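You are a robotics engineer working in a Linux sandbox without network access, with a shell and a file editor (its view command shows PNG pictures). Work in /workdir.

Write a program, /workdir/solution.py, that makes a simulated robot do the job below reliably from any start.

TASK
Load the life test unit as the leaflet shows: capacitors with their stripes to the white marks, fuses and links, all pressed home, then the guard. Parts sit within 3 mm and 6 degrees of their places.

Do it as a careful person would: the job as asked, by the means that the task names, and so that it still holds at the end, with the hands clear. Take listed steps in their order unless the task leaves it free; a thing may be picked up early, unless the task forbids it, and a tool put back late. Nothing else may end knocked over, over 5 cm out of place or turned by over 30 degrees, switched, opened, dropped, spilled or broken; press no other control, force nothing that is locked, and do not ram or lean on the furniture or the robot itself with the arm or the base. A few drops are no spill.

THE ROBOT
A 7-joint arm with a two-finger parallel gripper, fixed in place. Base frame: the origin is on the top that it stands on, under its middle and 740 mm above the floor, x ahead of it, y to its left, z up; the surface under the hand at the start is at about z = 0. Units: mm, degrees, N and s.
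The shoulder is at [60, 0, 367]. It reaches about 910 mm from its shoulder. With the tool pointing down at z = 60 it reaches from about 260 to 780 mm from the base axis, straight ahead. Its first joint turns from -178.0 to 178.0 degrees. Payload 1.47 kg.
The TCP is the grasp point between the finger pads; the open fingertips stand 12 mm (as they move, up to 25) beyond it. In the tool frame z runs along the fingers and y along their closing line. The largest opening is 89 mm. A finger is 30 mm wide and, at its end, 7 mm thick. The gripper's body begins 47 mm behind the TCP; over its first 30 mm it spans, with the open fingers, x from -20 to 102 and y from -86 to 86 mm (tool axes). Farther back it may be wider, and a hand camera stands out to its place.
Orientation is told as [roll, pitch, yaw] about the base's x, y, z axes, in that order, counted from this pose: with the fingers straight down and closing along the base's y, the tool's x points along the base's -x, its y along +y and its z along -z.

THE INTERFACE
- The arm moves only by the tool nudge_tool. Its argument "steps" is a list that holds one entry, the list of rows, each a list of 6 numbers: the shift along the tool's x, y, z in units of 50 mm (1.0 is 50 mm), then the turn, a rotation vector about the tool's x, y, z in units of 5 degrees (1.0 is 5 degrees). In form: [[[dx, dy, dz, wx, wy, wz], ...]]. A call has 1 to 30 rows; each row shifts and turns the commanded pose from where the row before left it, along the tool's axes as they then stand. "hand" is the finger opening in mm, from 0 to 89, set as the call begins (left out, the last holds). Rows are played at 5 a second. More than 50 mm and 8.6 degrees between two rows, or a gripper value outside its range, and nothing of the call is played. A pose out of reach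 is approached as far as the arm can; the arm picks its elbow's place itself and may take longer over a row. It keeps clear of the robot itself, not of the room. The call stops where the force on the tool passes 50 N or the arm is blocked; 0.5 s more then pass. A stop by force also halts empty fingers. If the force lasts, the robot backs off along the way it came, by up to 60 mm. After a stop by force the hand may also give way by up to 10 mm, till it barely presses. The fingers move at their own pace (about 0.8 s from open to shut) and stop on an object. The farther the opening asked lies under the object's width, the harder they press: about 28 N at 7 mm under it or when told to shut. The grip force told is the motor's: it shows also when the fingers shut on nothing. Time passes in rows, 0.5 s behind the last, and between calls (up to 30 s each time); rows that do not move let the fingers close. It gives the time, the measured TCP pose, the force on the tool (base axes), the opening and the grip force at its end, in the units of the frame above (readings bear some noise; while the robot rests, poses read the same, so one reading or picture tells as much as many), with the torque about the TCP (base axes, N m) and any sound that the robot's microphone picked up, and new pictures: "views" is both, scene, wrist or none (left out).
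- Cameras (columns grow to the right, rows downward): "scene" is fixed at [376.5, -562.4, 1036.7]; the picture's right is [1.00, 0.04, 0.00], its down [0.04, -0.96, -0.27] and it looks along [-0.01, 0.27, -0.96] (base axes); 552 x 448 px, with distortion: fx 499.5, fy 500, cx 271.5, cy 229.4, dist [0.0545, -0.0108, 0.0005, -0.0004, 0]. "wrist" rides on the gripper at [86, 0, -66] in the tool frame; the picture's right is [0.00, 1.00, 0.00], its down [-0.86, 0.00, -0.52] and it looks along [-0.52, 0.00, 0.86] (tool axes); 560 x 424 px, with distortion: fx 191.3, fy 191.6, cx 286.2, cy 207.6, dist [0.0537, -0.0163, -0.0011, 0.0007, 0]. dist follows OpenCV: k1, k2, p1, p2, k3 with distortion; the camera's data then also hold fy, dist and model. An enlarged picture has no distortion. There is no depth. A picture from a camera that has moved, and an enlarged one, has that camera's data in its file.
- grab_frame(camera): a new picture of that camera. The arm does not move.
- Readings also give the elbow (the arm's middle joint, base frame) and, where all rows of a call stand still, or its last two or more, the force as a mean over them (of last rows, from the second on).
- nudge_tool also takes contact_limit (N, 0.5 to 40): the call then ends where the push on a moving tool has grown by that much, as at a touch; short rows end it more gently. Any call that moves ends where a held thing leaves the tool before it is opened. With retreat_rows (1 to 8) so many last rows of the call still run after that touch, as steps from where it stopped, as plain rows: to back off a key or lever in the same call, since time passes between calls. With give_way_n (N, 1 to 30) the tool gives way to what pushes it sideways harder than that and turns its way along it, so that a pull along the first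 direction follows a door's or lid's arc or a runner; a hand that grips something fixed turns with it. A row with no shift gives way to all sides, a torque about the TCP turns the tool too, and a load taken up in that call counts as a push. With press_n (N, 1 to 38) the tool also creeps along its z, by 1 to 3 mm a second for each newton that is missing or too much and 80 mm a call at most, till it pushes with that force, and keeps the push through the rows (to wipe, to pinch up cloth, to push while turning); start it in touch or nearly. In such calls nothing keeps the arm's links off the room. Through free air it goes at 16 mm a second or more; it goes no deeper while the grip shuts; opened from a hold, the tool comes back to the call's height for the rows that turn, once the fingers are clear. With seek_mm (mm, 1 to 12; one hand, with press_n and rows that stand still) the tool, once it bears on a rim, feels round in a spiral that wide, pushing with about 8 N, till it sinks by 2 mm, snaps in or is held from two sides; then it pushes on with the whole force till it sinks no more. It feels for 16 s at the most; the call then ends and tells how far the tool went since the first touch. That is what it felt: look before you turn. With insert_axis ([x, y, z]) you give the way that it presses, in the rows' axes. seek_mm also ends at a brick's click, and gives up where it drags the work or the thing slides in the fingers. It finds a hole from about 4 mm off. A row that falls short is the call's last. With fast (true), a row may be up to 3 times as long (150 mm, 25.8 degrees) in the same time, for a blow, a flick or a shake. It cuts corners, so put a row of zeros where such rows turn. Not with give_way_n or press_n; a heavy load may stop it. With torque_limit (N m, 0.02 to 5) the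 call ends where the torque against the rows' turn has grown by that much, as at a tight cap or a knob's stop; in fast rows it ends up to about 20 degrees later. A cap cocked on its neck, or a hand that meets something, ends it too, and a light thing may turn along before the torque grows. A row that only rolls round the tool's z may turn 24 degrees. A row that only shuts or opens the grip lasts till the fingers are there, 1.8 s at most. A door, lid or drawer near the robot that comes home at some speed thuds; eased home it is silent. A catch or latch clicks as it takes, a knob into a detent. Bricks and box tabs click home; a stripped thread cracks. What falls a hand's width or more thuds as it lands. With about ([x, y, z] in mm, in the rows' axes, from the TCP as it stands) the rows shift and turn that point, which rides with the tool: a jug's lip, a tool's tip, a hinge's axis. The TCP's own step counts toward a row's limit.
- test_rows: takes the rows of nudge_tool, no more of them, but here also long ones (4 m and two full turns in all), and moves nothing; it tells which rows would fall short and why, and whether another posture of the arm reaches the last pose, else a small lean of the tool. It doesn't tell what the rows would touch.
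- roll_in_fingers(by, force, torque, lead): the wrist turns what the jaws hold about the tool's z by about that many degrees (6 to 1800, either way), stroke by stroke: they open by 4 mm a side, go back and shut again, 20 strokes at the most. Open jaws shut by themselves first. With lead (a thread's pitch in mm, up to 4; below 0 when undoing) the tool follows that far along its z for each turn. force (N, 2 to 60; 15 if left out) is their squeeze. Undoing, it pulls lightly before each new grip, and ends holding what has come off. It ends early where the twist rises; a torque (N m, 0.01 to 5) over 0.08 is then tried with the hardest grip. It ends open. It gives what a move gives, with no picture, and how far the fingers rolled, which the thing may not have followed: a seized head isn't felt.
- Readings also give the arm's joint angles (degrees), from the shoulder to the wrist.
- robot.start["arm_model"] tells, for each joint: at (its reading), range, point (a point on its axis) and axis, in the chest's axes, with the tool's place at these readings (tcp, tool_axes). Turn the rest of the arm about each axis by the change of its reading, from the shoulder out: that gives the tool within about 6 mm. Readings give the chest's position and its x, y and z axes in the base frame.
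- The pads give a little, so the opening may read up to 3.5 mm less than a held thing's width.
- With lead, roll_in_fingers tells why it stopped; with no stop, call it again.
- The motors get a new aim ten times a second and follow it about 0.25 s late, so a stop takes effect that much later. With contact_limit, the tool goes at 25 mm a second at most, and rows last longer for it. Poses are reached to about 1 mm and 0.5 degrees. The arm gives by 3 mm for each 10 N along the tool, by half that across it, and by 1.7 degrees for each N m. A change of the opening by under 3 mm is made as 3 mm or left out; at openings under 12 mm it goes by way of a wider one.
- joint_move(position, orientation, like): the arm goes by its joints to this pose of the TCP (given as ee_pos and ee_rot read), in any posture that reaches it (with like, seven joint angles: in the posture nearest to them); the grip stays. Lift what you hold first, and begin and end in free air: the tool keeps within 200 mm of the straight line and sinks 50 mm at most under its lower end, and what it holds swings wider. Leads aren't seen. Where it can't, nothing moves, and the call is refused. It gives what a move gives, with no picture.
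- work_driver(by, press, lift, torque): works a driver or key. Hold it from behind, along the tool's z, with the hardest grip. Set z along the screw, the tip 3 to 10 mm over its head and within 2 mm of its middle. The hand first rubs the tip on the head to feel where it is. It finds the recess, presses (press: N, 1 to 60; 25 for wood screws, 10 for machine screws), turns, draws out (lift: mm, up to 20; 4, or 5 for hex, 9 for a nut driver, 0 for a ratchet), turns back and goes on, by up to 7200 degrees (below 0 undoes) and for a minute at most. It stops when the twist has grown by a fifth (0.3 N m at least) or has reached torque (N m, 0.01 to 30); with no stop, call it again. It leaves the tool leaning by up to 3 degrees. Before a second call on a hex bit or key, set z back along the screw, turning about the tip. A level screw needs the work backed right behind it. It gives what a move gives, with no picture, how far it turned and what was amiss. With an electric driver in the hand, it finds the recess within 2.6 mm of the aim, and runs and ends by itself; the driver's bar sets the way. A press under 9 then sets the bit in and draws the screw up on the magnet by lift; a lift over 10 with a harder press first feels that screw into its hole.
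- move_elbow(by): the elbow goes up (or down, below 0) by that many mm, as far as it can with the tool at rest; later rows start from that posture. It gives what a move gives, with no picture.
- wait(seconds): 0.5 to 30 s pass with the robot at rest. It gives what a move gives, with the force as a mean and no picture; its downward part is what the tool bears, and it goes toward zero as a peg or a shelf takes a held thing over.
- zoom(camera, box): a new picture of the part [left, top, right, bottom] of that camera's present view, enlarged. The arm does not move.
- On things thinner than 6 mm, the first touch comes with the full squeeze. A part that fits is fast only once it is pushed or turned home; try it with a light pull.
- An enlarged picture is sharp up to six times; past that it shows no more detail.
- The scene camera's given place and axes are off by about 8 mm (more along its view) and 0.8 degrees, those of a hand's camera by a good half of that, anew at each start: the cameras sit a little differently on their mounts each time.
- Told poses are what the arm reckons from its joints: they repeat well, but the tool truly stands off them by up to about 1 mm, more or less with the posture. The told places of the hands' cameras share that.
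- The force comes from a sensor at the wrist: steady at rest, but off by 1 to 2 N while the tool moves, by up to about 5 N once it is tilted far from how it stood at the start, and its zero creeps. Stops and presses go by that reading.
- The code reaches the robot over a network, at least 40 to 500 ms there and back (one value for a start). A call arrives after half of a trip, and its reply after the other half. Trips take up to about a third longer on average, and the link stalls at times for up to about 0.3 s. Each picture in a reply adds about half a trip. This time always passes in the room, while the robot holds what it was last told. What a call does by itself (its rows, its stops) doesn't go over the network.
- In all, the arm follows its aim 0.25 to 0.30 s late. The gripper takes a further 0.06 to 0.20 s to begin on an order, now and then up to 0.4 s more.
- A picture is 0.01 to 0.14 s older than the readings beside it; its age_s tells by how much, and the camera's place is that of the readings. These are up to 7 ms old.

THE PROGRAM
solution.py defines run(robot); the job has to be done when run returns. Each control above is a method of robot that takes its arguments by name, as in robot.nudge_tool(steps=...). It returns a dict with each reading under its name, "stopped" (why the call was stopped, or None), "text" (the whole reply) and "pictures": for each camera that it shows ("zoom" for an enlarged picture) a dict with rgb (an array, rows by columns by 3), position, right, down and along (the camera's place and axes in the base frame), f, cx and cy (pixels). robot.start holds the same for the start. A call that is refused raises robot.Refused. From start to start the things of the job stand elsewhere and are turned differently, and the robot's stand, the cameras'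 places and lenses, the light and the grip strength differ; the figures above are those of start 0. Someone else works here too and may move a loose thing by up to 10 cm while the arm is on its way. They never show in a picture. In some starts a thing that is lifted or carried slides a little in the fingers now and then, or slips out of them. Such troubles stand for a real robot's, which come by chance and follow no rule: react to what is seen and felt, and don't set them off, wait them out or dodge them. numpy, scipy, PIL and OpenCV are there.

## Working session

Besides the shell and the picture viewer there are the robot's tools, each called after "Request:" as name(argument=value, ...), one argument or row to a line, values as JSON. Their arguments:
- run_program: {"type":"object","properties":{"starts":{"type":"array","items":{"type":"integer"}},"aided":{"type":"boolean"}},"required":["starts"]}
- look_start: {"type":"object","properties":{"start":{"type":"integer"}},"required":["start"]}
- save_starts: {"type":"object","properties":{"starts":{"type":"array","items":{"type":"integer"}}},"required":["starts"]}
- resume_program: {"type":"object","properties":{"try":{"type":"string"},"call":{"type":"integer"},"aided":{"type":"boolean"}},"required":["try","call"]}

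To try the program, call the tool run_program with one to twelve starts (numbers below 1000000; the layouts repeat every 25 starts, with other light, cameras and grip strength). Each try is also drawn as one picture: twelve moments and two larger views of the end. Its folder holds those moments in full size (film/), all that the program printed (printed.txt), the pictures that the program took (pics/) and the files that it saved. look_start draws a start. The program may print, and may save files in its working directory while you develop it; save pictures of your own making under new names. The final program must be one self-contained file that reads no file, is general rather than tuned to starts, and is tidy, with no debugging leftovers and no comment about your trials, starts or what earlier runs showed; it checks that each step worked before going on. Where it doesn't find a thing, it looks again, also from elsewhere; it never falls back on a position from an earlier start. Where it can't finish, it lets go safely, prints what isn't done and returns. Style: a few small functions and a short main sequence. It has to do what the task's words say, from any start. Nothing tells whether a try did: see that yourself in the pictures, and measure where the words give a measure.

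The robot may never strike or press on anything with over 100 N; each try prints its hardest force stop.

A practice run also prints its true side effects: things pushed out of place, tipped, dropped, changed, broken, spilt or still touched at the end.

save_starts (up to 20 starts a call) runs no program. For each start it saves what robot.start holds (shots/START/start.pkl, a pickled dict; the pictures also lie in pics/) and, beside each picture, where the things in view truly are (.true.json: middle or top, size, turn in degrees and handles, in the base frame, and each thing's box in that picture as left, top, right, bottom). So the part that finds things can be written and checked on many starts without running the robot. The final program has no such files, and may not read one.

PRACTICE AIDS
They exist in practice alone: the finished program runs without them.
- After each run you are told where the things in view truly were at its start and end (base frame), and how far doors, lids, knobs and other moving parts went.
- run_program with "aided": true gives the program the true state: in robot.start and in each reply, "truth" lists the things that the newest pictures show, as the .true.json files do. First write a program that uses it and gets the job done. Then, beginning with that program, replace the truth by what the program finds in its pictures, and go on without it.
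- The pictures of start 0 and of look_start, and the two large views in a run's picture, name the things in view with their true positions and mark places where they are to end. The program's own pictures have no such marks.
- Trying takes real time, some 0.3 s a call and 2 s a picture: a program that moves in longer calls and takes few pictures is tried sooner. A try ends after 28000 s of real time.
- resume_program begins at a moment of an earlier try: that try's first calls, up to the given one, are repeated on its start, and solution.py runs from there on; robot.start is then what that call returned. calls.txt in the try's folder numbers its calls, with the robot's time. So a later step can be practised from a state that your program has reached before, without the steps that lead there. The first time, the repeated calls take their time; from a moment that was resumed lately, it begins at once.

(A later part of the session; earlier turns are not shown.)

View /workdir/dev/a.png

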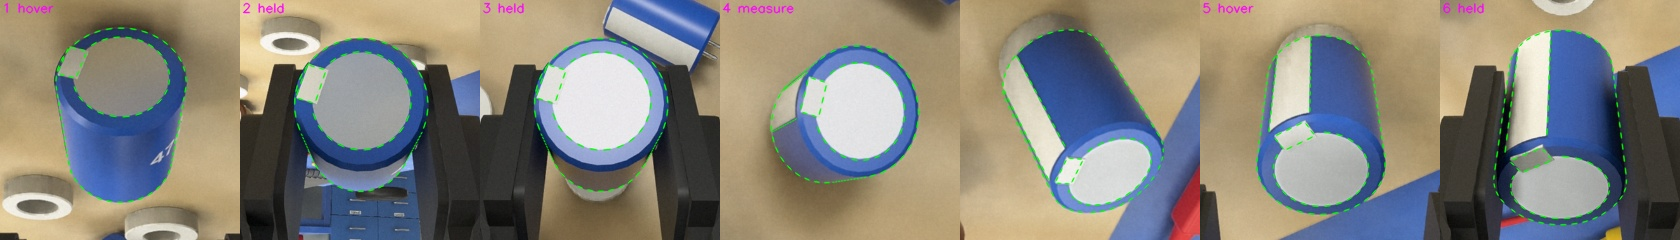

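```bash
cd /workdir; wc -l src/*.py dev/*.py; cat dev/mk.sh; cat src/a_geometry.py src/b_things.py src/c_arm.py
```

```text
  122 src/a_geometry.py
   72 src/b_things.py
  240 src/c_arm.py
  144 src/d_camera.py
  214 src/e_bench.py
  239 src/f_fit.py
  111 src/g_plan.py
  114 src/h_bench.py
  121 src/i_work.py
   44 dev/ba.py
   48 dev/base.py
   24 dev/e1.py
   19 dev/e2.py
   37 dev/e3.py
   11 dev/e4.py
   15 dev/e5.py
   33 dev/lib.py
    9 dev/mont.py
   31 dev/note.py
   18 dev/ns.py
   21 dev/res.py
    8 dev/sheet.py
   14 dev/t.py
   26 dev/tf.py
   30 dev/tp.py
   22 dev/ts.py
   24 dev/ut.py
 1811 total
#!/bin/bash
cd /workdir; cat src/[a-y]_*.py "$@" > solution.py; date
"""Load the life test unit: capacitors, fuses, links, then the guard.

All lengths are in mm. Poses are 4 x 4 matrices; most helpers also take stacks of them.
"""
from collections import namedtuple
from contextlib import suppress
from copy import copy
from functools import cache

import cv2
import numpy as np
from scipy.optimize import least_squares
from scipy.spatial import ConvexHull
from scipy.spatial.transform import Rotation


class Setback(Exception):
    """A step did not work; the caller may look again and try anew."""


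# ---------------------------------------------------------------- poses and solids

DOWN = np.diag([-1.0, 1.0, -1.0])
UP = np.array([0.0, 0.0, 1.0])
RANDOM = np.random.default_rng(0)


def pose(R=np.eye(3), p=(0, 0, 0)):
    R, p = np.asarray(R, float), np.asarray(p, float)
    T = np.zeros(np.broadcast_shapes(R.shape[:-2], p.shape[:-1]) + (4, 4))
    T[..., :3, :3], T[..., :3, 3], T[..., 3, 3] = R, p, 1
    return T


def shift(x=0.0, y=0.0, z=0.0):
    return pose(p=np.stack(np.broadcast_arrays(x, y, z), -1))


def rotation(vector):
    vector = np.asarray(vector, float)
    return Rotation.from_rotvec(vector.reshape(-1, 3)).as_matrix().reshape(vector.shape + (3,))


def turn(axis, degrees):
    return pose(rotation(np.radians(degrees)[..., None] * np.eye(3)["xyz".index(axis)]))


def twist(v):
    """The pose for a shift (mm) and a rotation vector (degrees)."""
    return pose(rotation(np.radians(v[..., 3:])), v[..., :3])


def untwist(T):
    vector = Rotation.from_matrix(T[..., :3, :3].reshape(-1, 3, 3)).as_rotvec(degrees=True)
    return np.concatenate([T[..., :3, 3], vector.reshape(T.shape[:-2] + (3,))], -1)


def inverse(T):
    R = np.swapaxes(T[..., :3, :3], -1, -2)
    return pose(R, -(R @ T[..., :3, 3:])[..., 0])


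def apply(T, points):
    """Carry n x 3 points by one pose, or by each of a stack of poses."""
    return np.asarray(points, float) @ np.swapaxes(T[..., :3, :3], -1, -2) + T[..., None, :3, 3]


def flat(x, y, yaw, z=0.0):
    return shift(x, y, z) @ turn("z", yaw)


def heading(T):
    return np.degrees(np.arctan2(T[..., 1, 0], T[..., 0, 0]))


def norm(v):
    return np.sqrt((np.asarray(v, float) ** 2).sum(-1))


def apart(A, B):
    """Distance (mm) and angle (degrees) between two poses."""
    d = untwist(inverse(A) @ B)
    return norm(d[..., :3]), norm(d[..., 3:])


def grid(*axes):
    return np.stack(np.meshgrid(*axes, indexing="ij"), -1).reshape(-1, len(axes)).astype(float)


def circle(radius, z, degrees=np.arange(0, 360, 11.25)):
    a = np.radians(degrees)
    return np.c_[radius * np.sin(a), -radius * np.cos(a), z + 0 * a]


Solid = namedtuple("Solid", "pose half round")


def block(frame, x, y, length, width, low, high, round=False):
    """An upright box, or a cylinder, in the given frame."""
    return Solid(frame @ shift(x, y, (low + high) / 2), np.array([length, width, high - low]) / 2, round)


def distance(solid, points):
    q = (points - solid.pose[:3, 3]) @ solid.pose[:3, :3]
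    if solid.round:
        q = np.stack([np.hypot(q[..., 0], q[..., 1]), q[..., 2]], -1)
    q = np.abs(q) - solid.half[int(solid.round):]
    return norm(np.maximum(q, 0)) + np.minimum(q.max(-1), 0)


def clearance(centres, radii, solids, far=40.0):
    """The least gap between each set of spheres and the solids, counted up to `far`."""
    sets = centres.reshape((-1,) + centres.shape[-2:])
    gap = np.full(len(sets), far)
    middle = sets.mean(1)
    reach = (norm(sets - middle[:, None]) + radii).max(1)
    for solid in solids:
        near = np.flatnonzero(distance(solid, middle) - reach < gap)
        gap[near] = np.minimum(gap[near], (distance(solid, sets[near]) - radii).min(-1))
    return gap.reshape(centres.shape[:-2])


# ---------------------------------------------------------------- the things of the job

# A part's frame lies in the middle of its body: z up as fitted, x across, the stripe towards -y.
Kind = namedtuple("Kind", "colour family size pin_length bevel")
BLUE = Kind("blue", "capacitor", (30, 30, 40), 6, 1.3)
BROWN = Kind("brown", "capacitor", (25, 25, 32), 6, 1.3)
YELLOW = Kind("yellow", "fuse", (28.8, 8.8, 20.8), 11.2, 1.0)
RED = Kind("red", "fuse", (28.8, 8.8, 20.8), 11.2, 1.0)
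ORANGE = Kind("orange", "fuse", (28.8, 8.8, 20.8), 11.2, 1.0)
LINK = Kind("white", "link", (30, 11.2, 22), 12, 2.0)
GUARD = Kind("red", "guard", (50, 13, 23), 0, 1.3)

# The sockets in the leaflet's order: kind, place on the unit, height of the seat above the table.
Socket = namedtuple("Socket", "kind x y z")
SOCKETS = [Socket(BLUE, -58, 56, 35), Socket(BROWN, 0, 56, 35), Socket(BLUE, 58, 56, 35),
           Socket(BROWN, -58, 6, 35), Socket(BLUE, 0, 6, 35), Socket(BROWN, 58, 6, 35),
           Socket(YELLOW, -58, -48, 40), Socket(RED, 0, -48, 40), Socket(ORANGE, 58, -48, 40),
           Socket(LINK, -29, -82, 41), Socket(LINK, 29, -82, 41)]
BOARD_TOP, PCB_TOP, COLLAR_TOP, RING_TOP, SLOT_TOP = 12.0, 35.0, 46.0, 20.0, 25.0
RINGS = [(-295, -30, 32), (-235, -30, 27), (-175, -30, 32), (-295, 60, 27), (-235, 60, 32), (-175, 60, 27)]
SLOTS = [(175, -25, 36, 13), (235, -25, 36, 13), (295, -25, 36, 13), (190, -80, 35, 16), (260, -80, 35, 16)]
GUARD_DROP = 60.5
LEAFLET_SIZE, LEAFLET_LEAN = (420, 305), 30

ROOM = [block(np.eye(4), 0, 0, 4000, 4000, -200, 0)]
CLUTTER = [block(np.eye(4), 0, 0, 4000, 4000, -200, 62)]
STAND = [block(np.eye(4), 0, 45, 280, 352, 75, 100), block(np.eye(4), 0, 0, 214, 214, 0, 75, True),
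         block(np.eye(4), 60, 0, 130, 130, 100, 420, True), block(np.eye(4), -80, 165, 110, 110, 100, 1500, True)]


def name_of(kind):
    return f"{kind.colour} {kind.family}" if kind.family in ("capacitor", "fuse") else kind.family


def kit_solids(kit):
    return ([block(kit, 0, 0, 700, 320, 0, BOARD_TOP)]
            + [block(kit, x, y, d, d, 0, RING_TOP, True) for x, y, d in RINGS]
            + [block(kit, x, y, a, b, 0, SLOT_TOP) for x, y, a, b in SLOTS])


def unit_solids(unit):
    solids = [block(unit, 0, 0, 230, 200, 0, PCB_TOP)]
    for kind, x, y, z in SOCKETS:
        if kind.family == "capacitor":
            solids.append(block(unit, x, y, kind.size[0] + 8, kind.size[0] + 8, 0, COLLAR_TOP, True))
        else:
            solids.append(block(unit, x, y, 37, 18, 0, z))
    for sx, sy in grid([-1, 1], [-1, 1]):
        solids += [block(unit, 84 * sx, 31 + 56.5 * sy, 17, 6, 0, 47), block(unit, 98 * sx, 31 + 40 * sy, 6, 17, 0, 47)]
    return solids


def leaflet_solids(foot):
    """`foot` lies at the middle of the leaflet's lower edge, with y towards its back."""
    width, height = LEAFLET_SIZE
    return [block(foot @ turn("x", -LEAFLET_LEAN), 0, 60, width + 20, 126, -20, height + 8)]


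def part_solids(kind, T):
    width, depth, height = kind.size
    if kind is GUARD:
        return [block(T, 0, 0, width, depth, -12, 12), block(T, 0, 0, 190, 108, -GUARD_DROP, -11)]
    pins = (12, 12) if kind.family == "capacitor" else (24, 4)
    return [block(T, 0, 0, width, depth, -height / 2, height / 2, kind.family == "capacitor"),
            block(T, 0, 0, *pins, -height / 2 - kind.pin_length, -height / 2)]


def seat(unit, socket):
    """The pose of a part that is pressed home in this socket."""
    return unit @ shift(socket.x, socket.y, socket.z + socket.kind.size[2] / 2)


# ---------------------------------------------------------------- the arm and its hand

def fingertip(opening):
    """How far the fingertips stand beyond the TCP; they swing on 55 mm links."""
    return np.sqrt(55.0 ** 2 - (opening / 2 - 9) ** 2) - 29.3


def finger_spheres(opening, shut_to=None):
    """Spheres (x, y, z, radius) that cover both fingers while they shut from one opening to another."""
    spheres = []
    for width in {opening, opening if shut_to is None else shut_to}:
        pad = [(x, y, z, 1.5) for x, y, z in grid(np.linspace(-14.5, 14.5, 7), [1.5, 5.5], [-1.5, -6])]
        back = [(x, 7, z, 7) for x, z in grid([-9, 0, 9], [-17, -26, -35, -46])]
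        edge = [(x, y, z, 2) for x, y, z in grid([-14, 14], [2, 12], [-12, -19, -27, -37])]
        link = [(0, 14 + 7.5 * i, -47 - 6.5 * i, 8) for i in range(5)]
        finger = np.array(pad + back + edge + link) + [0, width / 2, fingertip(width), 0]
        spheres += [finger, finger * [1, -1, 1, 1]]
    return np.concatenate(spheres)


PALM = np.array([(x * (14 + 0.12 * (-59 - z)), y, z, 13) for x, y, z in
                 grid([-1, 1], [-39, -20, 0, 20, 39], [-59, -78, -98, -120, -142])]
                + [(0, 0, -168, 48), (93, 0, -84, 21), (72, 0, -101, 9), (57, 0, -113, 9)])


def hand_spheres(opening, shut_to=None):
    return np.concatenate([finger_spheres(opening, shut_to), PALM])


def gap_of(spheres, T, solids):
    return clearance(apply(T, spheres[:, :3]), spheres[:, 3], solids)


class Arm:
    """Kinematics from robot.start['arm_model']; joint angles are in degrees."""

    def __init__(self, start):
        model = start["arm_model"]
        chest = pose(np.transpose(start["chest axes"]), start["chest position"])
        self.zero, self.limits = np.array(model["at"]), np.array(model["range"]).T
        self.points = apply(chest, model["point"])
        self.axes = np.array(model["axis"]) @ chest[:3, :3].T
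        self.axes /= norm(self.axes)[:, None]
        self.tool = tool_pose(start)
        shoulder, _, _, elbow, wrist, _, flange = self.points
        fore = self.axes[4] * np.sign(self.axes[4] @ (elbow - wrist))
        back = self.axes[6] * np.sign(self.axes[6] @ (flange - self.tool[:3, 3]))
        self.links = ([(2, shoulder + (elbow - shoulder) * s, 65) for s in (0.45, 0.7, 1)]
                      + [(3, (elbow + wrist + 240 * fore) / 2, 62)]
                      + [(4, wrist + s * fore, 50) for s in (240, 180, 120, 60)] + [(4, wrist, 52)]
                      + [(5, flange + s * back, 47) for s in (50, 90, 125)])
        self.radii = np.array([link[2] for link in self.links], float)

    def chain(self, q):
        """The motion of each link since the start, for a stack of postures."""
        R = rotation(np.radians(q - self.zero)[..., None] * self.axes)
        steps = pose(R, self.points - (R @ self.points[..., None])[..., 0])
        for i in range(1, 7):
            steps[:, i] = steps[:, i - 1] @ steps[:, i]
        return steps

    def forward(self, q):
        return self.chain(q)[:, 6] @ self.tool

    def solve(self, targets, q, rounds=45):
        """Damped least squares from the postures q; also tells which of them arrived."""
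        q = np.array(q, float)
        low, high = self.limits[0] + 5, self.limits[1] - 5
        low[3] = 24
        for step in range(rounds + 1):
            chain = self.chain(q)
            T = chain[:, 6] @ self.tool
            spin = untwist(targets @ inverse(T))[:, 3:]
            error = np.concatenate([targets[..., :3, 3] - T[:, :3, 3], 4 * spin], 1)
            if step == rounds or norm(error).max() < 0.1:
                break
            axes = (chain[..., :3, :3] @ self.axes[..., None])[..., 0]
            points = (chain[..., :3, :3] @ self.points[..., None])[..., 0] + chain[..., :3, 3]
            J = np.concatenate([np.radians(np.cross(axes, T[:, None, :3, 3] - points)), 4 * axes], 2)
            J[((q <= low) & ((J @ error[..., None])[..., 0] < 0)) | ((q >= high) & ((J @ error[..., None])[..., 0] > 0))] = 0
            change = (J @ np.linalg.solve(np.swapaxes(J, 1, 2) @ J + 0.05 * np.eye(6), error[..., None]))[..., 0]
            q += change / np.maximum(1, np.abs(change).max(1, keepdims=True) / 25)
            if step < rounds // 2 and rounds > 20:
                q[:, ::2] = (q[:, ::2] + 180) % 360 - 180
                q[:, 1::2] = np.clip(q[:, 1::2], low[1::2], high[1::2])
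            else:
                q = np.clip(q, low, high)
        return q, norm(error) < 1.0

    def room(self, q, solids):
        """The least gap between the arm's links and the solids, its stand or its own hand."""
        chain = self.chain(q)
        centres = np.stack([apply(chain[:, i], [c])[:, 0] for i, c, _ in self.links], 1)
        palm = apply(chain[:, 6] @ self.tool, [(0, 0, -100), (93, 0, -84), (0, 0, -10), (0, 0, -230)])
        own = norm(palm[:, :, None] - centres[:, None, :4]) - self.radii[:4] - np.array([60, 25, 50, 50])[:, None]
        camera = norm(palm[:, 1:2] - centres[:, 4:9]) - self.radii[4:9] - 22
        return np.min([clearance(centres[:, 1:], self.radii[1:], solids + STAND), own.min((1, 2)), camera.min(1)], 0)

    def postures(self, targets, solids, near):
        """For each target the handiest clear posture, and its cost (infinite where there is none)."""
        seeds = np.array([(-0.7 * a, 25, a, 105, b, c, 0) for a, b, c in
                          [(0, 0, 50), (0, 80, 70), (0, -80, 70), (0, 0, -30), (0, 0, 130),
                           (60, -40, 70), (-60, 40, 70), (0, 170, 40)]], float)
        wrist = apply(targets, [(0, 0, -250)])[:, 0] - self.points[0]
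        q = np.tile(np.vstack([seeds, near]), (len(targets), 1, 1))
        q[:, :-1, 0] += np.degrees(np.arctan2(wrist[:, 1], wrist[:, 0]))[:, None]
        q, each = q.reshape(-1, 7), np.repeat(targets, q.shape[1], 0)
        q[:, 6] = (q[:, 6] + heading(inverse(self.forward(q)) @ each) + 180) % 360 - 180
        q, arrived = self.solve(each, q)
        room = self.room(q, solids)
        margin = np.minimum(q - self.limits[0], self.limits[1] - q)
        cost = (np.abs(q - near).max(1) / 150 + np.abs(q[:, 2]) / 90 + (np.maximum(25 - margin, 0) / 12).sum(1)
                + (40 - room) / 15 + np.maximum(50 - q[:, 3], 0) / 15 + np.maximum(np.abs(q[:, 4]) - 120, 0) / 60)
        cost = np.where(arrived & (room > 6), cost, np.inf).reshape(len(targets), -1)
        best = cost.argmin(1)
        return q.reshape(len(targets), -1, 7)[np.arange(len(targets)), best], cost.min(1)

    def route(self, start, goal, spheres, solids):
        """Postures to pass so that straight runs of the joints keep clear; the goal comes last."""
        def gaps(q):
            return np.minimum(self.room(q, solids), gap_of(spheres, self.forward(q), solids + STAND))

        def clear(a, b):
            steps = np.linspace(0, 1, int(np.abs(b - a).max() / 2.5) + 3)[:, None]
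            q = a + (b - a) * steps
            ends = norm(self.forward(q)[:, None, :3, 3] - places)
            return (gaps(q) > np.minimum(22, (slack + 0.2 * ends).min(1))).all()

        places = self.forward(np.array([start, goal]))[:, :3, 3]
        slack = np.minimum(gaps(np.array([start, goal])), 22) - 4
        if slack[1] < -5:
            raise Setback("the goal of the move is not in free air")
        if clear(start, goal):
            return [goal]
        ends = np.array([start, goal])
        lifted = [self.solve(shift(z=rise) @ self.forward(ends), ends, 20)[0] for rise in (60, 140, 240)]
        firsts, lasts = [start] + [q[0] for q in lifted], [goal] + [q[1] for q in lifted]
        pairs = sorted(((i, j) for i in range(4) for j in range(4)), key=sum)[1:]
        for i, j in pairs:
            if clear(firsts[i], lasts[j]) and clear(start, firsts[i]) and clear(lasts[j], goal):
                return [firsts[i]][:i] + [lasts[j]][:j] + [goal]
        vias = (start + goal) / 2 + RANDOM.normal(size=(300, 7)) * [30, 25, 30, 25, 50, 35, 20] + [0, -20, 0, -10, 0, 0, 0]
        vias = np.clip(vias, self.limits[0] + 25, self.limits[1] - 25)
        for via in vias[gaps(vias) > 39][:25]:
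            ups = [next((i for i in range(4) if clear(q[i], via) and clear(q[0], q[i])), None) for q in (firsts, lasts)]
            if None not in ups:
                return [firsts[ups[0]]][:ups[0]] + [via] + [lasts[ups[1]]][:ups[1]] + [goal]
        raise Setback("no clear way for the arm")


def tool_pose(reading):
    return pose(Rotation.from_euler("xyz", reading["ee_rot"], degrees=True).as_matrix() @ DOWN, reading["ee_pos"])


class Hand:
    """The robot's controls, in terms of poses."""

    def __init__(self, robot):
        self.robot, self.reading, self.arm = robot, robot.start, Arm(robot.start)
        self.aim, self.load = self.pose, np.zeros((0, 4))

    def call(self, control, **arguments):
        try:
            reply = getattr(self.robot, control)(**arguments)
        except self.robot.Refused as refusal:
            raise Setback(f"{control} was refused: {refusal}") from None
        if "ee_pos" in reply:
            self.reading = reply
        return reply

    @property
    def pose(self):
        return tool_pose(self.reading)

    @property
    def joints(self):
        return np.array(self.reading["joint angles"])

    @property
    def width(self):
        return self.reading["width"]

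    def rest(self):
        return np.array(self.call("wait", seconds=0.5)["ft_force"])

    def grip(self, opening):
        self.call("nudge_tool", steps=[[[0] * 6]], hand=float(opening))

    def line(self, target, pace=20.0, **options):
        """Go straight to the target by `pace` mm a row; tells why it stopped, if it did."""
        way = untwist(inverse(self.aim) @ target)
        count = int(max(norm(way[:3]) / pace, norm(way[3:]) / 5)) + 1
        shifts = way[:3] / count @ rotation(np.radians(way[3:]) * np.arange(count)[:, None] / count)
        rows = np.c_[shifts / 50, np.tile(way[3:] / count / 5, (count, 1))].tolist()
        for first in range(0, count, 30):
            stopped = self.call("nudge_tool", steps=[rows[first:first + 30]], **options)["stopped"]
            if stopped:
                self.aim = self.pose
                return stopped
        self.aim = target
        return None

    def travel(self, target, solids, posture=None):
        """Go by the joints to a pose in free air, round whatever is in the way."""
        if posture is None:
            (posture,), (cost,) = self.arm.postures(target[None], solids, self.joints)
            if not np.isfinite(cost):
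                raise Setback("the pose is out of reach")
        spheres = np.concatenate([hand_spheres(self.width), self.load])
        for via in self.arm.route(self.joints, posture, spheres, solids):
            for q in self.legs(self.joints, via):
                self.swing(q, target if np.array_equal(q, posture) else None)

    def swing(self, q, target=None, splits=3):
        """One joint_move; where it is refused, the same way is tried in halves."""
        T = self.arm.forward(q[None])[0] if target is None else target
        angles = Rotation.from_matrix(T[:3, :3] @ DOWN).as_euler("xyz", degrees=True)
        try:
            reply = self.call("joint_move", position=T[:3, 3].tolist(), orientation=angles.tolist(), like=q.tolist())
        except Setback as setback:
            note("refused", setback, self.joints.round(), q.round(), self.pose, T)
            if not splits:
                raise
            self.swing((self.joints + q) / 2, None, splits - 1)
            return self.swing(q, target, splits - 1)
        self.aim = self.pose if reply["stopped"] else T
        if reply["stopped"]:
            raise Setback(f"the arm was stopped on its way: {reply['stopped']}")
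        if np.abs(self.joints - q).max() > 8: note("posture differs", self.joints.round(), q.round())

    def legs(self, a, b):
        """Split a run of the joints till each piece is nearly straight, as joint_move wants it."""
        steps = np.linspace(0, 1, 11)[:, None]
        way = self.arm.forward(a + (b - a) * steps)[:, :3, 3]
        bulge = norm(way - (way[0] + (way[-1] - way[0]) * steps)).max()
        if bulge < 130 and way[:, 2].min() > min(way[0, 2], way[-1, 2]) - 30:
            return [b]
        return self.legs(a, (a + b) / 2) + self.legs((a + b) / 2, b)
```

```bash
cd /workdir; cat src/d_camera.py src/e_bench.py
```

```text
# ---------------------------------------------------------------- cameras

class View:
    """A picture with its camera; `mount` corrects the told place and `gains` the colour cast."""

    def __init__(self, picture, mount=np.eye(4), gains=1.0):
        axes = np.c_[picture["right"], picture["down"], picture["along"]]
        self.told = pose(Rotation.from_matrix(axes).as_matrix(), picture["position"])
        self.pose = self.told @ mount
        self.rgb = (picture["rgb"] * np.float32(gains)).astype(np.float32)
        self.f, self.centre = picture["f"], np.array([picture["cx"], picture["cy"]])
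        self.bend = picture.get("dist", (0.0, 0.0))[:2]
        self.size = np.array(self.rgb.shape[1::-1])

    def depth(self, points):
        return (points - self.pose[:3, 3]) @ self.pose[:3, 2]

    def project(self, points):
        q = (np.asarray(points, float) - self.pose[:3, 3]) @ self.pose[:3, :3]
        u = q[..., :2] / np.maximum(q[..., 2:], 1.0)
        r2 = np.minimum((u * u).sum(-1, keepdims=True), 3.0)
        return u * (1 + self.bend[0] * r2 + self.bend[1] * r2 * r2) * self.f + self.centre

    def at_height(self, pixel, z):
        ray = self.pose[:3, :3] @ np.append((pixel - self.centre) / self.f, 1)
        return self.pose[:3, 3] + ray * (z - self.pose[2, 3]) / ray[2]

    def shows(self, pixels, border=0):
        return ((pixels >= border) & (pixels <= self.size - 1 - border)).all(-1)

    def plan(self, frame, half, scale, image=None):
        """The picture laid out flat on the frame's x-y plane, with columns along x and rows along y."""
        x, y = (np.arange(-round(h * scale), round(h * scale) + 1) / scale for h in half)
        points = frame[:3, 3] + x[None, :, None] * frame[:3, 0] + y[:, None, None] * frame[:3, 1]
        return sample(self.rgb if image is None else image, self.project(points))


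def sample(image, pixels):
    """The image's values at these pixels; zero outside it."""
    count = pixels.size // 2
    places = np.zeros((count // 1000 + 1, 1000, 2), np.float32)
    places.reshape(-1, 2)[:count] = np.clip(pixels.reshape(-1, 2), -9, 9999)
    values = cv2.remap(image, places, None, cv2.INTER_LINEAR)
    return values.reshape((-1,) + image.shape[2:])[:count].reshape(pixels.shape[:-1] + image.shape[2:])


def blur(image, sigma):
    return cv2.GaussianBlur(np.asarray(image, np.float32), (0, 0), float(sigma))


def ramp(values, zero, one):
    return np.clip((values - zero) / (one - zero), 0, 1).astype(np.float32)


def tints(rgb):
    """Redness and blueness against green, free of the brightness, and the brightness itself."""
    logs = np.log(rgb + 8)
    return logs[..., 0] - logs[..., 1], logs[..., 2] - logs[..., 1], rgb.max(-1)


def shade(rgb, name):
    """How much each pixel, from 0 to 1, has the colour of this material."""
    red, blue, light = tints(rgb)
    rules = {"pcb": lambda: ramp(red, -0.15, -0.35) * ramp(blue, 0.0, -0.12),
             "wood": lambda: ramp(red - blue, 0.2, 0.35) * ramp(red, 0.45, 0.3) * ramp(blue, -0.9, -0.7) * ramp(red, -0.1, 0),
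             "table": lambda: ramp(blue - red, 0.25, 0.5) * ramp(blue, 0.05, 0.2),
             "white": lambda: ramp(np.abs(red - blue), 0.3, 0.15) * ramp(np.abs(red), 0.25, 0.12) * ramp(light, 70, 110),
             "metal": lambda: ramp(np.abs(red - blue), 0.3, 0.12) * ramp(np.abs(red), 0.25, 0.12),
             "gold": lambda: ramp(blue, -0.35, -0.5) * ramp(red, 0.45, 0.33),
             "blue": lambda: (ramp(blue - red, 0, 0.3) * ramp(blue, 0, 0.12) + ramp(blue - red, 0.7, 1.2)) / 2,
             "brown": lambda: ramp(red, 0.19, 0.27) * ramp(red, 0.75, 0.6) * ramp(blue, -0.6, -0.45) * ramp(light, 220, 170),
             "yellow": lambda: ramp(blue, -0.36, -0.55) * ramp(red, 0.38, 0.28),
             "orange": lambda: ramp(red, 0.24, 0.36) * ramp(red, 0.9, 0.75) * ramp(light / 500 - blue, 0.62, 0.76),
             "red": lambda: ramp(red, 0.25, 0.6) * ramp(blue + 0.45 * red, -0.05, 0.1)}
    return rules[name]() * ramp(light, 15, 30)


class Eye:
    """Takes pictures and knows where the hand must stand for them."""

    def __init__(self, hand):
        self.hand, self.mount, self.gains = hand, np.eye(4), 1.0
        self.lens = View(hand.robot.start["pictures"]["wrist"])
        self.on_tool = inverse(hand.pose) @ self.lens.told

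    def scene(self):
        return View(self.hand.call("grab_frame", camera="scene")["pictures"]["scene"])

    def snap(self, point, span):
        """An enlarged wrist picture that shows about `span` mm round the point."""
        self.lens.pose = self.hand.pose @ self.on_tool @ self.mount
        height = np.clip(span * self.lens.f / max(self.lens.depth(point), 30), self.lens.size[1] / 6, self.lens.size[1] / 1.25)
        half = self.lens.size / self.lens.size[1] * height / 2
        middle = np.clip(self.lens.project(point), half, self.lens.size - half)
        box = np.r_[middle - half, middle + half].tolist()
        return View(self.hand.call("zoom", camera="wrist", box=box)["pictures"]["zoom"], self.mount, self.gains)

    def tool_at(self, view):
        """The tool's pose when the picture was taken."""
        return view.told @ inverse(self.on_tool)

    def stations(self, point, sights, ranges, lifts=(8, 20)):
        """Tool poses that show the point along each line of sight, clear above the fingers, at any roll."""
        poses = []
        for sight in sights:
            side = np.cross(sight, [1, 0.01, 0])
            frame = pose(np.c_[side / norm(side), np.cross(sight, side) / norm(side), sight], point)
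            for roll, far, lift in grid(np.arange(0, 360, 30), ranges, lifts):
                poses.append(frame @ shift(z=-far) @ turn("z", roll) @ turn("x", -lift) @ inverse(self.on_tool))
        return np.array(poses)

    def look(self, point, span, sights, ranges, solids, wish=None):
        """Picture the point from the handiest station that is clear and has a free line of sight."""
        hand, poses = self.hand, self.stations(point, sights, ranges)
        lenses = (poses @ self.on_tool)[:, :3, 3]
        lines = point + (lenses - point)[:, None] * np.linspace(0.2, 1, 17)[:, None]
        spheres = np.concatenate([hand_spheres(hand.width), hand.load])
        free = (gap_of(spheres, poses, solids + STAND + CLUTTER) > 24) & (clearance(lines, np.zeros(17), solids + STAND) > 8)
        poses = poses[free]
        effort = apart(hand.pose, poses)[1] / 200 + (1 + poses[:, 2, 2]) * 2 + (0 if wish is None else wish(poses))
        order = np.argsort(effort)
        for batch in np.array_split(order, len(order) // 60 + 1):
            if not len(batch):
                break
            postures, costs = hand.arm.postures(poses[batch], solids, hand.joints)
            for i in np.argsort(costs + effort[batch])[:min(3, np.isfinite(costs).sum())]:
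                try:
                    hand.travel(poses[batch[i]], solids + CLUTTER, postures[i])
                except Setback:
                    continue
                hand.rest()
                return self.snap(point, span)
        raise Setback("no place to look from")


def sight(lean, bearing):
    """A line of sight that looks down, `lean` degrees off the vertical, towards the bearing."""
    return (turn("z", bearing) @ turn("y", -lean))[:3, :3] @ -UP


def sights_round(*leans, step=45):
    return [sight(lean, bearing) for lean in leans for bearing in (range(0, 360, step) if lean else [0])]


# ---------------------------------------------------------------- finding the unit, the board and the leaflet

def drawing(half, scale, shapes):
    """A template from (x, y, length, width, value) rectangles; a width of 0 makes a disc."""
    x, y = np.meshgrid(*(np.arange(-round(h * scale), round(h * scale) + 1) / scale for h in half))
    image = np.zeros(x.shape, np.float32)
    for cx, cy, length, width, value in shapes:
        inset = (np.minimum(length / 2 - np.abs(x - cx), width / 2 - np.abs(y - cy)) if width
                 else length / 2 - np.hypot(x - cx, y - cy))
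        image += (value - image) * np.clip(inset * scale + 0.5, 0, 1)
    return image


def peak(scores):
    """The best score and its place, in pixels from the middle."""
    row, column = np.unravel_index(scores.argmax(), scores.shape)
    place = np.array([column, row], float)
    if 0 < row < scores.shape[0] - 1 and 0 < column < scores.shape[1] - 1:
        for axis, (a, b, c) in enumerate([scores[row, column - 1:column + 2], scores[row - 1:row + 2, column]]):
            place[axis] += (a - c) / (2 * min(a - 2 * b + c, -1e-9))
    return scores.max(), place - (np.array(scores.shape[::-1]) - 1) / 2


def mosaic(views, images, frame, half, scale):
    """The mean of the views' images, laid out flat on the frame."""
    cover = sum(view.plan(frame, half, scale, np.ones(image.shape, np.float32)) for view, image in zip(views, images))
    return sum(view.plan(frame, half, scale, image) for view, image in zip(views, images)) / np.maximum(cover, 1)


def search_plan(views, layers, half, scale, guess, radius, yaws):
    """Where on the bench the (material, height, shapes) layers fit best; returns a score up to 1 and the frame."""
    smooth = [blur(view.rgb, max(0.5, 0.4 * view.f / max(view.depth(guess[:3, 3]), 200) / scale)) for view in views]
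    prepared = [([shade(rgb, name) for rgb in smooth], z, drawing(half, scale, shapes)) for name, z, shapes in layers]
    full = sum(np.maximum(template, 0).sum() for _, _, template in prepared)
    best = (-np.inf, guess)
    for yaw in yaws:
        frame = guess @ turn("z", yaw)
        scores = sum(cv2.matchTemplate(mosaic(views, masks, frame @ shift(z=z), np.add(half, radius), scale),
                                       template, cv2.TM_CCORR) for masks, z, template in prepared)
        score, place = peak(scores / full)
        if score > best[0]:
            best = (score, frame @ shift(*place / scale))
    return best


def search_unit(view, guess, radius, yaws=np.arange(0, 360, 6)):
    pcb = [(0, 0, 270, 240, -1), (0, 0, 228, 198, 1)] + [(s.x, s.y, 37, 18, -1) for s in SOCKETS[6:]]
    layers = [("pcb", PCB_TOP, pcb)] + [(s.kind.colour, s.z, [(s.x, s.y, 36, 17, 10)]) for s in SOCKETS[6:9]]
    _, frame = search_plan([view], layers, (135, 120), 0.2, guess, radius, yaws)
    return search_plan([view], layers, (135, 120), 0.7, frame, 12, np.arange(-5, 5.1, 1))


def search_kit(views, guess, radius=220, yaws=np.arange(0, 360, 3)):
    outline = [(0, 0, 760, 380, -1), (0, 0, 700, 320, 1), (0, 0, 330, 320, 0.3), (243, 85, 200, 130, 0)]
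    holders = [(x, y, d, 0, 6) for x, y, d in RINGS] + [(*slot, 6) for slot in SLOTS]
    layers = [("wood", BOARD_TOP, outline), ("table", 0, [(0, 0, 760, 380, 1), (0, 0, 700, 320, -1)]),
              ("white", 22, holders)]
    _, frame = search_plan(views, layers, (380, 190), 0.15, guess, radius, yaws)
    return search_plan(views, layers, (380, 190), 0.5, frame, 15, np.arange(-3, 3.1, 0.5))


Landmark = namedtuple("Landmark", "point half shapes")


def socket_landmarks(socket):
    kind, x, y, z = socket
    if kind.family == "capacitor":
        holes = [shape for dy in (-5, 5) for shape in [(0, dy, 4.4, 0, 1), (0, dy, 2.6, 0, -1)]]
        return [Landmark((x, y, z), (4, 9), holes),
                Landmark((x, y - kind.size[0] / 2 - 3.2, COLLAR_TOP), (8, 3.5), [(0, 0, 10.6, 3.2, 1)])]
    if kind.family == "fuse":
        return [Landmark((x, y, z), (21, 12), [(0, 0, 36.6, 17.6, 1)])]
    return [Landmark((x, y, z), (15, 5), [shape for dx in (-9.5, 9.5) for shape in [(dx, 0, 6.8, 0, 1), (dx, 0, 5, 0, 0)]])]


def holder_landmarks():
    return ([Landmark((x, y, RING_TOP), (11.5, 11.5), [(0, 0, d, 0, 1), (0, 0, 16, 0, 0)]) for x, y, d in RINGS]
            + [Landmark((x, y, SLOT_TOP), (16, b / 2 - 1), [(0, 0, a, b, 1), (0, 0, 26, b - 10, 0)]) for x, y, a, b in SLOTS])


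def spot(view, frame, landmarks, radius, scale=5):
    """The landmarks that show within `radius` of their places, and their pixels."""
    points, pixels = [], []
    for point, half, shapes in landmarks:
        patch = frame @ shift(*point)
        if not view.shows(view.project(apply(patch, grid([-half[0], half[0]], [-half[1], half[1]], [0]))), 3).all():
            continue
        plan = view.plan(patch, np.add(half, radius), scale)
        grey = plan[..., 0] if half[0] > 20 else plan[..., 2] if half[0] > 11 else plan.mean(2)
        score, place = peak(cv2.matchTemplate(grey, blur(drawing(half, scale, shapes), 0.3 * scale), cv2.TM_CCOEFF_NORMED))
        if score > 0.62 and np.abs(place).max() < radius * scale - 1:
            points.append(point)
            pixels.append(view.project(apply(patch, [(*place / scale, 0)])[0]))
    return np.reshape(points, (-1, 3)), np.reshape(pixels, (-1, 2))


def align(views, frame, landmarks, radii, least=4):
    """Move a frame on the bench till its landmarks fall on what the views show."""
    for radius in radii:
        found = [(view, *spot(view, frame, landmarks, radius)) for view in views]
        points = np.concatenate([p for _, p, _ in found])
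        if len(points) < least:
            raise Setback("too few landmarks are in sight")
        seen = np.array([view.at_height(u, p[2]) for view, ps, us in found for p, u in zip(ps, us)])
        fit = least_squares(lambda v: np.r_[(apply(frame @ flat(*v), points) - seen)[:, :2].ravel(), 0.2 * v[2]],
                            np.zeros(3), loss="soft_l1", f_scale=0.3)
        frame = frame @ flat(*fit.x)
    if (norm(fit.fun[:-1].reshape(-1, 2)) < 1.2).sum() < least:
        raise Setback("the landmarks do not agree")
    return frame


def calibrate(views, unit):
    """From several views of the unit: the wrist camera's true seat on the hand, and the unit's frame."""
    landmarks = [mark for socket in SOCKETS for mark in socket_landmarks(socket)]
    frames = [search_unit(view, unit, 40, np.arange(-6, 7, 3))[1] for view in views]
    state = np.zeros(12)

    def unpack(v):
        return twist(v[:6]), unit @ twist(v[6:])

    def errors(v):
        mount, frame = unpack(v)
        rows = [v * [0.08, 0.08, 0.08, 0.4, 0.4, 0.4, 0, 0, 0.5, 1, 1, 0]]
        for view, (points, pixels) in zip(views, found):
            view.pose = view.told @ mount
            rows.append((view.project(apply(frame, points)) - pixels).ravel())
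        return np.concatenate(rows)

    for radius in (4, 2.5, 1.5):
        found = [spot(view, frame, landmarks, radius) for view, frame in zip(views, frames)]
        state = least_squares(errors, state, loss="soft_l1", f_scale=0.5).x
        misfit = np.abs(errors(state)[12:])
        frames = [unpack(state)[1]] * len(views)
    if sum(len(points) >= 6 for points, _ in found) < 3 or np.median(misfit) > 0.8:
        raise Setback("the wrist camera could not be calibrated on the unit")
    marks = apply(frames[0], [socket_landmarks(socket)[1].point for socket in SOCKETS[:6]])
    white = np.concatenate([sample(view.rgb, view.project(marks)) for view in views])
    white = white[white.min(1) > 60]
    return *unpack(state), np.median(white[:, 1:2] / white, 0)


def search_leaflet(views, kit):
    """The leaflet stands behind the board; its pale sheet is matched in its own leaning plane."""
    width, height = LEAFLET_SIZE
    masks = [2 * shade(blur(view.rgb, 1.5), "white") - shade(view.rgb, "table") for view in views]
    rim = np.linspace(-1, 1, 15)
    edge = np.array([(width / 2 * s, 0, 0, 0, 0, 1) for s in np.r_[rim, rim]]
                    + [(width / 2 * side, 0, height * 0.3 * (1 + s), -side, 0, 0) for s in rim for side in (-1, 1)])

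    def scores(states, band):
        sheets = kit @ flat(*states.T) @ turn("x", -LEAFLET_LEAN)
        inner, outer = (apply(sheets, edge[:, :3] + sign * band * edge[:, 3:]) for sign in (1, -1))
        total = 0
        for view, mask in zip(views, masks):
            a, b = view.project(inner), view.project(outer)
            total = total + ((sample(mask, a) - sample(mask, b)) * (view.shows(a) & view.shows(b))).mean(1)
        return total / len(views)

    states = grid(np.arange(-260, 261, 14), np.arange(170, 361, 7), np.arange(-24, 25, 3))
    for band, spread in ((9, 0), (6, 4), (4, 2), (3, 1)):
        states = states + RANDOM.normal(size=states.shape) * [1.5, 1, 0.3] * spread
        score = scores(states, band)
        states = np.repeat(states[np.argsort(-score)[:15]], 40, 0)
    return score.max(), kit @ flat(*states[0])


def silhouettes(view, solids, margin=0.0):
    """An image that is 1 where these solids stand in the view."""
    image = np.zeros(view.rgb.shape[:2], np.float32)
    for solid in solids:
        corners = np.vstack([circle(1, z) for z in (-1, 1)]) if solid.round else grid(*[np.linspace(-1, 1, 7)] * 3)
        points = apply(solid.pose, corners * (solid.half + margin))
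        points = points[view.depth(points) > 30]
        if len(points) > 3:
            cv2.fillConvexPoly(image, cv2.convexHull(view.project(points).round().astype(np.int32)), 1.0)
    return image


def part_mask(view, kind, kit):
    """The pixels of this kind's colour; off the board a blue one has to be bluer than the table, and not in shade."""
    smooth = blur(view.rgb, 0.8)
    mask = shade(smooth, kind.colour)
    if kind is not BLUE:
        return mask
    board, (red, blue, light) = silhouettes(view, kit_solids(kit)[:1], -2), tints(smooth)
    table = (mask > 0.4) * (1 - board)
    usual_tint, usual_light = (blur(image * table, 25) / (blur(table, 25) + 1e-3) for image in (blue - red, light))
    return np.where(board > 0, ramp(mask, 0.2, 0.6), ramp(blue - red - usual_tint, 0.08, 0.3) * ramp(light - usual_light, -60, -30))


def spot_parts(views, kind, kit, others):
    """Places near the board that look like a part of this kind, with scores, best first; `others` are left out."""
    frame, half, scale = kit @ shift(0, 40, 72 if kind is GUARD else 19), (520, 300), 0.5
    size = {"capacitor": kind.size[0] + 2, "guard": 26}.get(kind.family, 22)
    core, rim = drawing((40, 40), scale, [(0, 0, size, 0, 1)]), drawing((40, 40), scale, [(0, 0, 78, 0, 1), (0, 0, 56, 0, 0)])
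    total = cover = best = 0
    for view in views:
        shown = 1 - silhouettes(view, others, 1.5)
        mask, seen = (view.plan(frame, half, scale, image) for image in (part_mask(view, kind, kit) * shown, shown))
        inner, outer, known, round_known = (cv2.filter2D(image, -1, kernel / kernel.sum(), borderType=cv2.BORDER_CONSTANT)
                                            for image in (mask, seen) for kernel in (core, rim))
        score = inner - outer / np.maximum(round_known, 0.3) * known
        if kind is LINK:
            gold = blur(view.plan(frame, half, scale, shade(view.rgb, "gold") * shown), 2)
            score *= 0.6 + 0.6 * ramp(cv2.dilate(gold, np.ones((21, 21))), 0.02, 0.12)
        total, cover, best = total + score, cover + known, np.maximum(best, score)
    scores = blur((total / np.maximum(cover, 1) + best) / 2, 1)
    rows, columns = np.nonzero((scores == cv2.dilate(scores, np.ones((13, 13)))) & (scores > 0.08))
    places = apply(frame, np.c_[columns / scale - half[0], rows / scale - half[1], 0 * rows])
    scores = scores[rows, columns] * (1 - 0.6 * ramp(distance(kit_solids(kit)[0], places * [1, 1, 0]), 30, 60))
    return places[np.argsort(-scores)], np.sort(scores)[::-1]
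```

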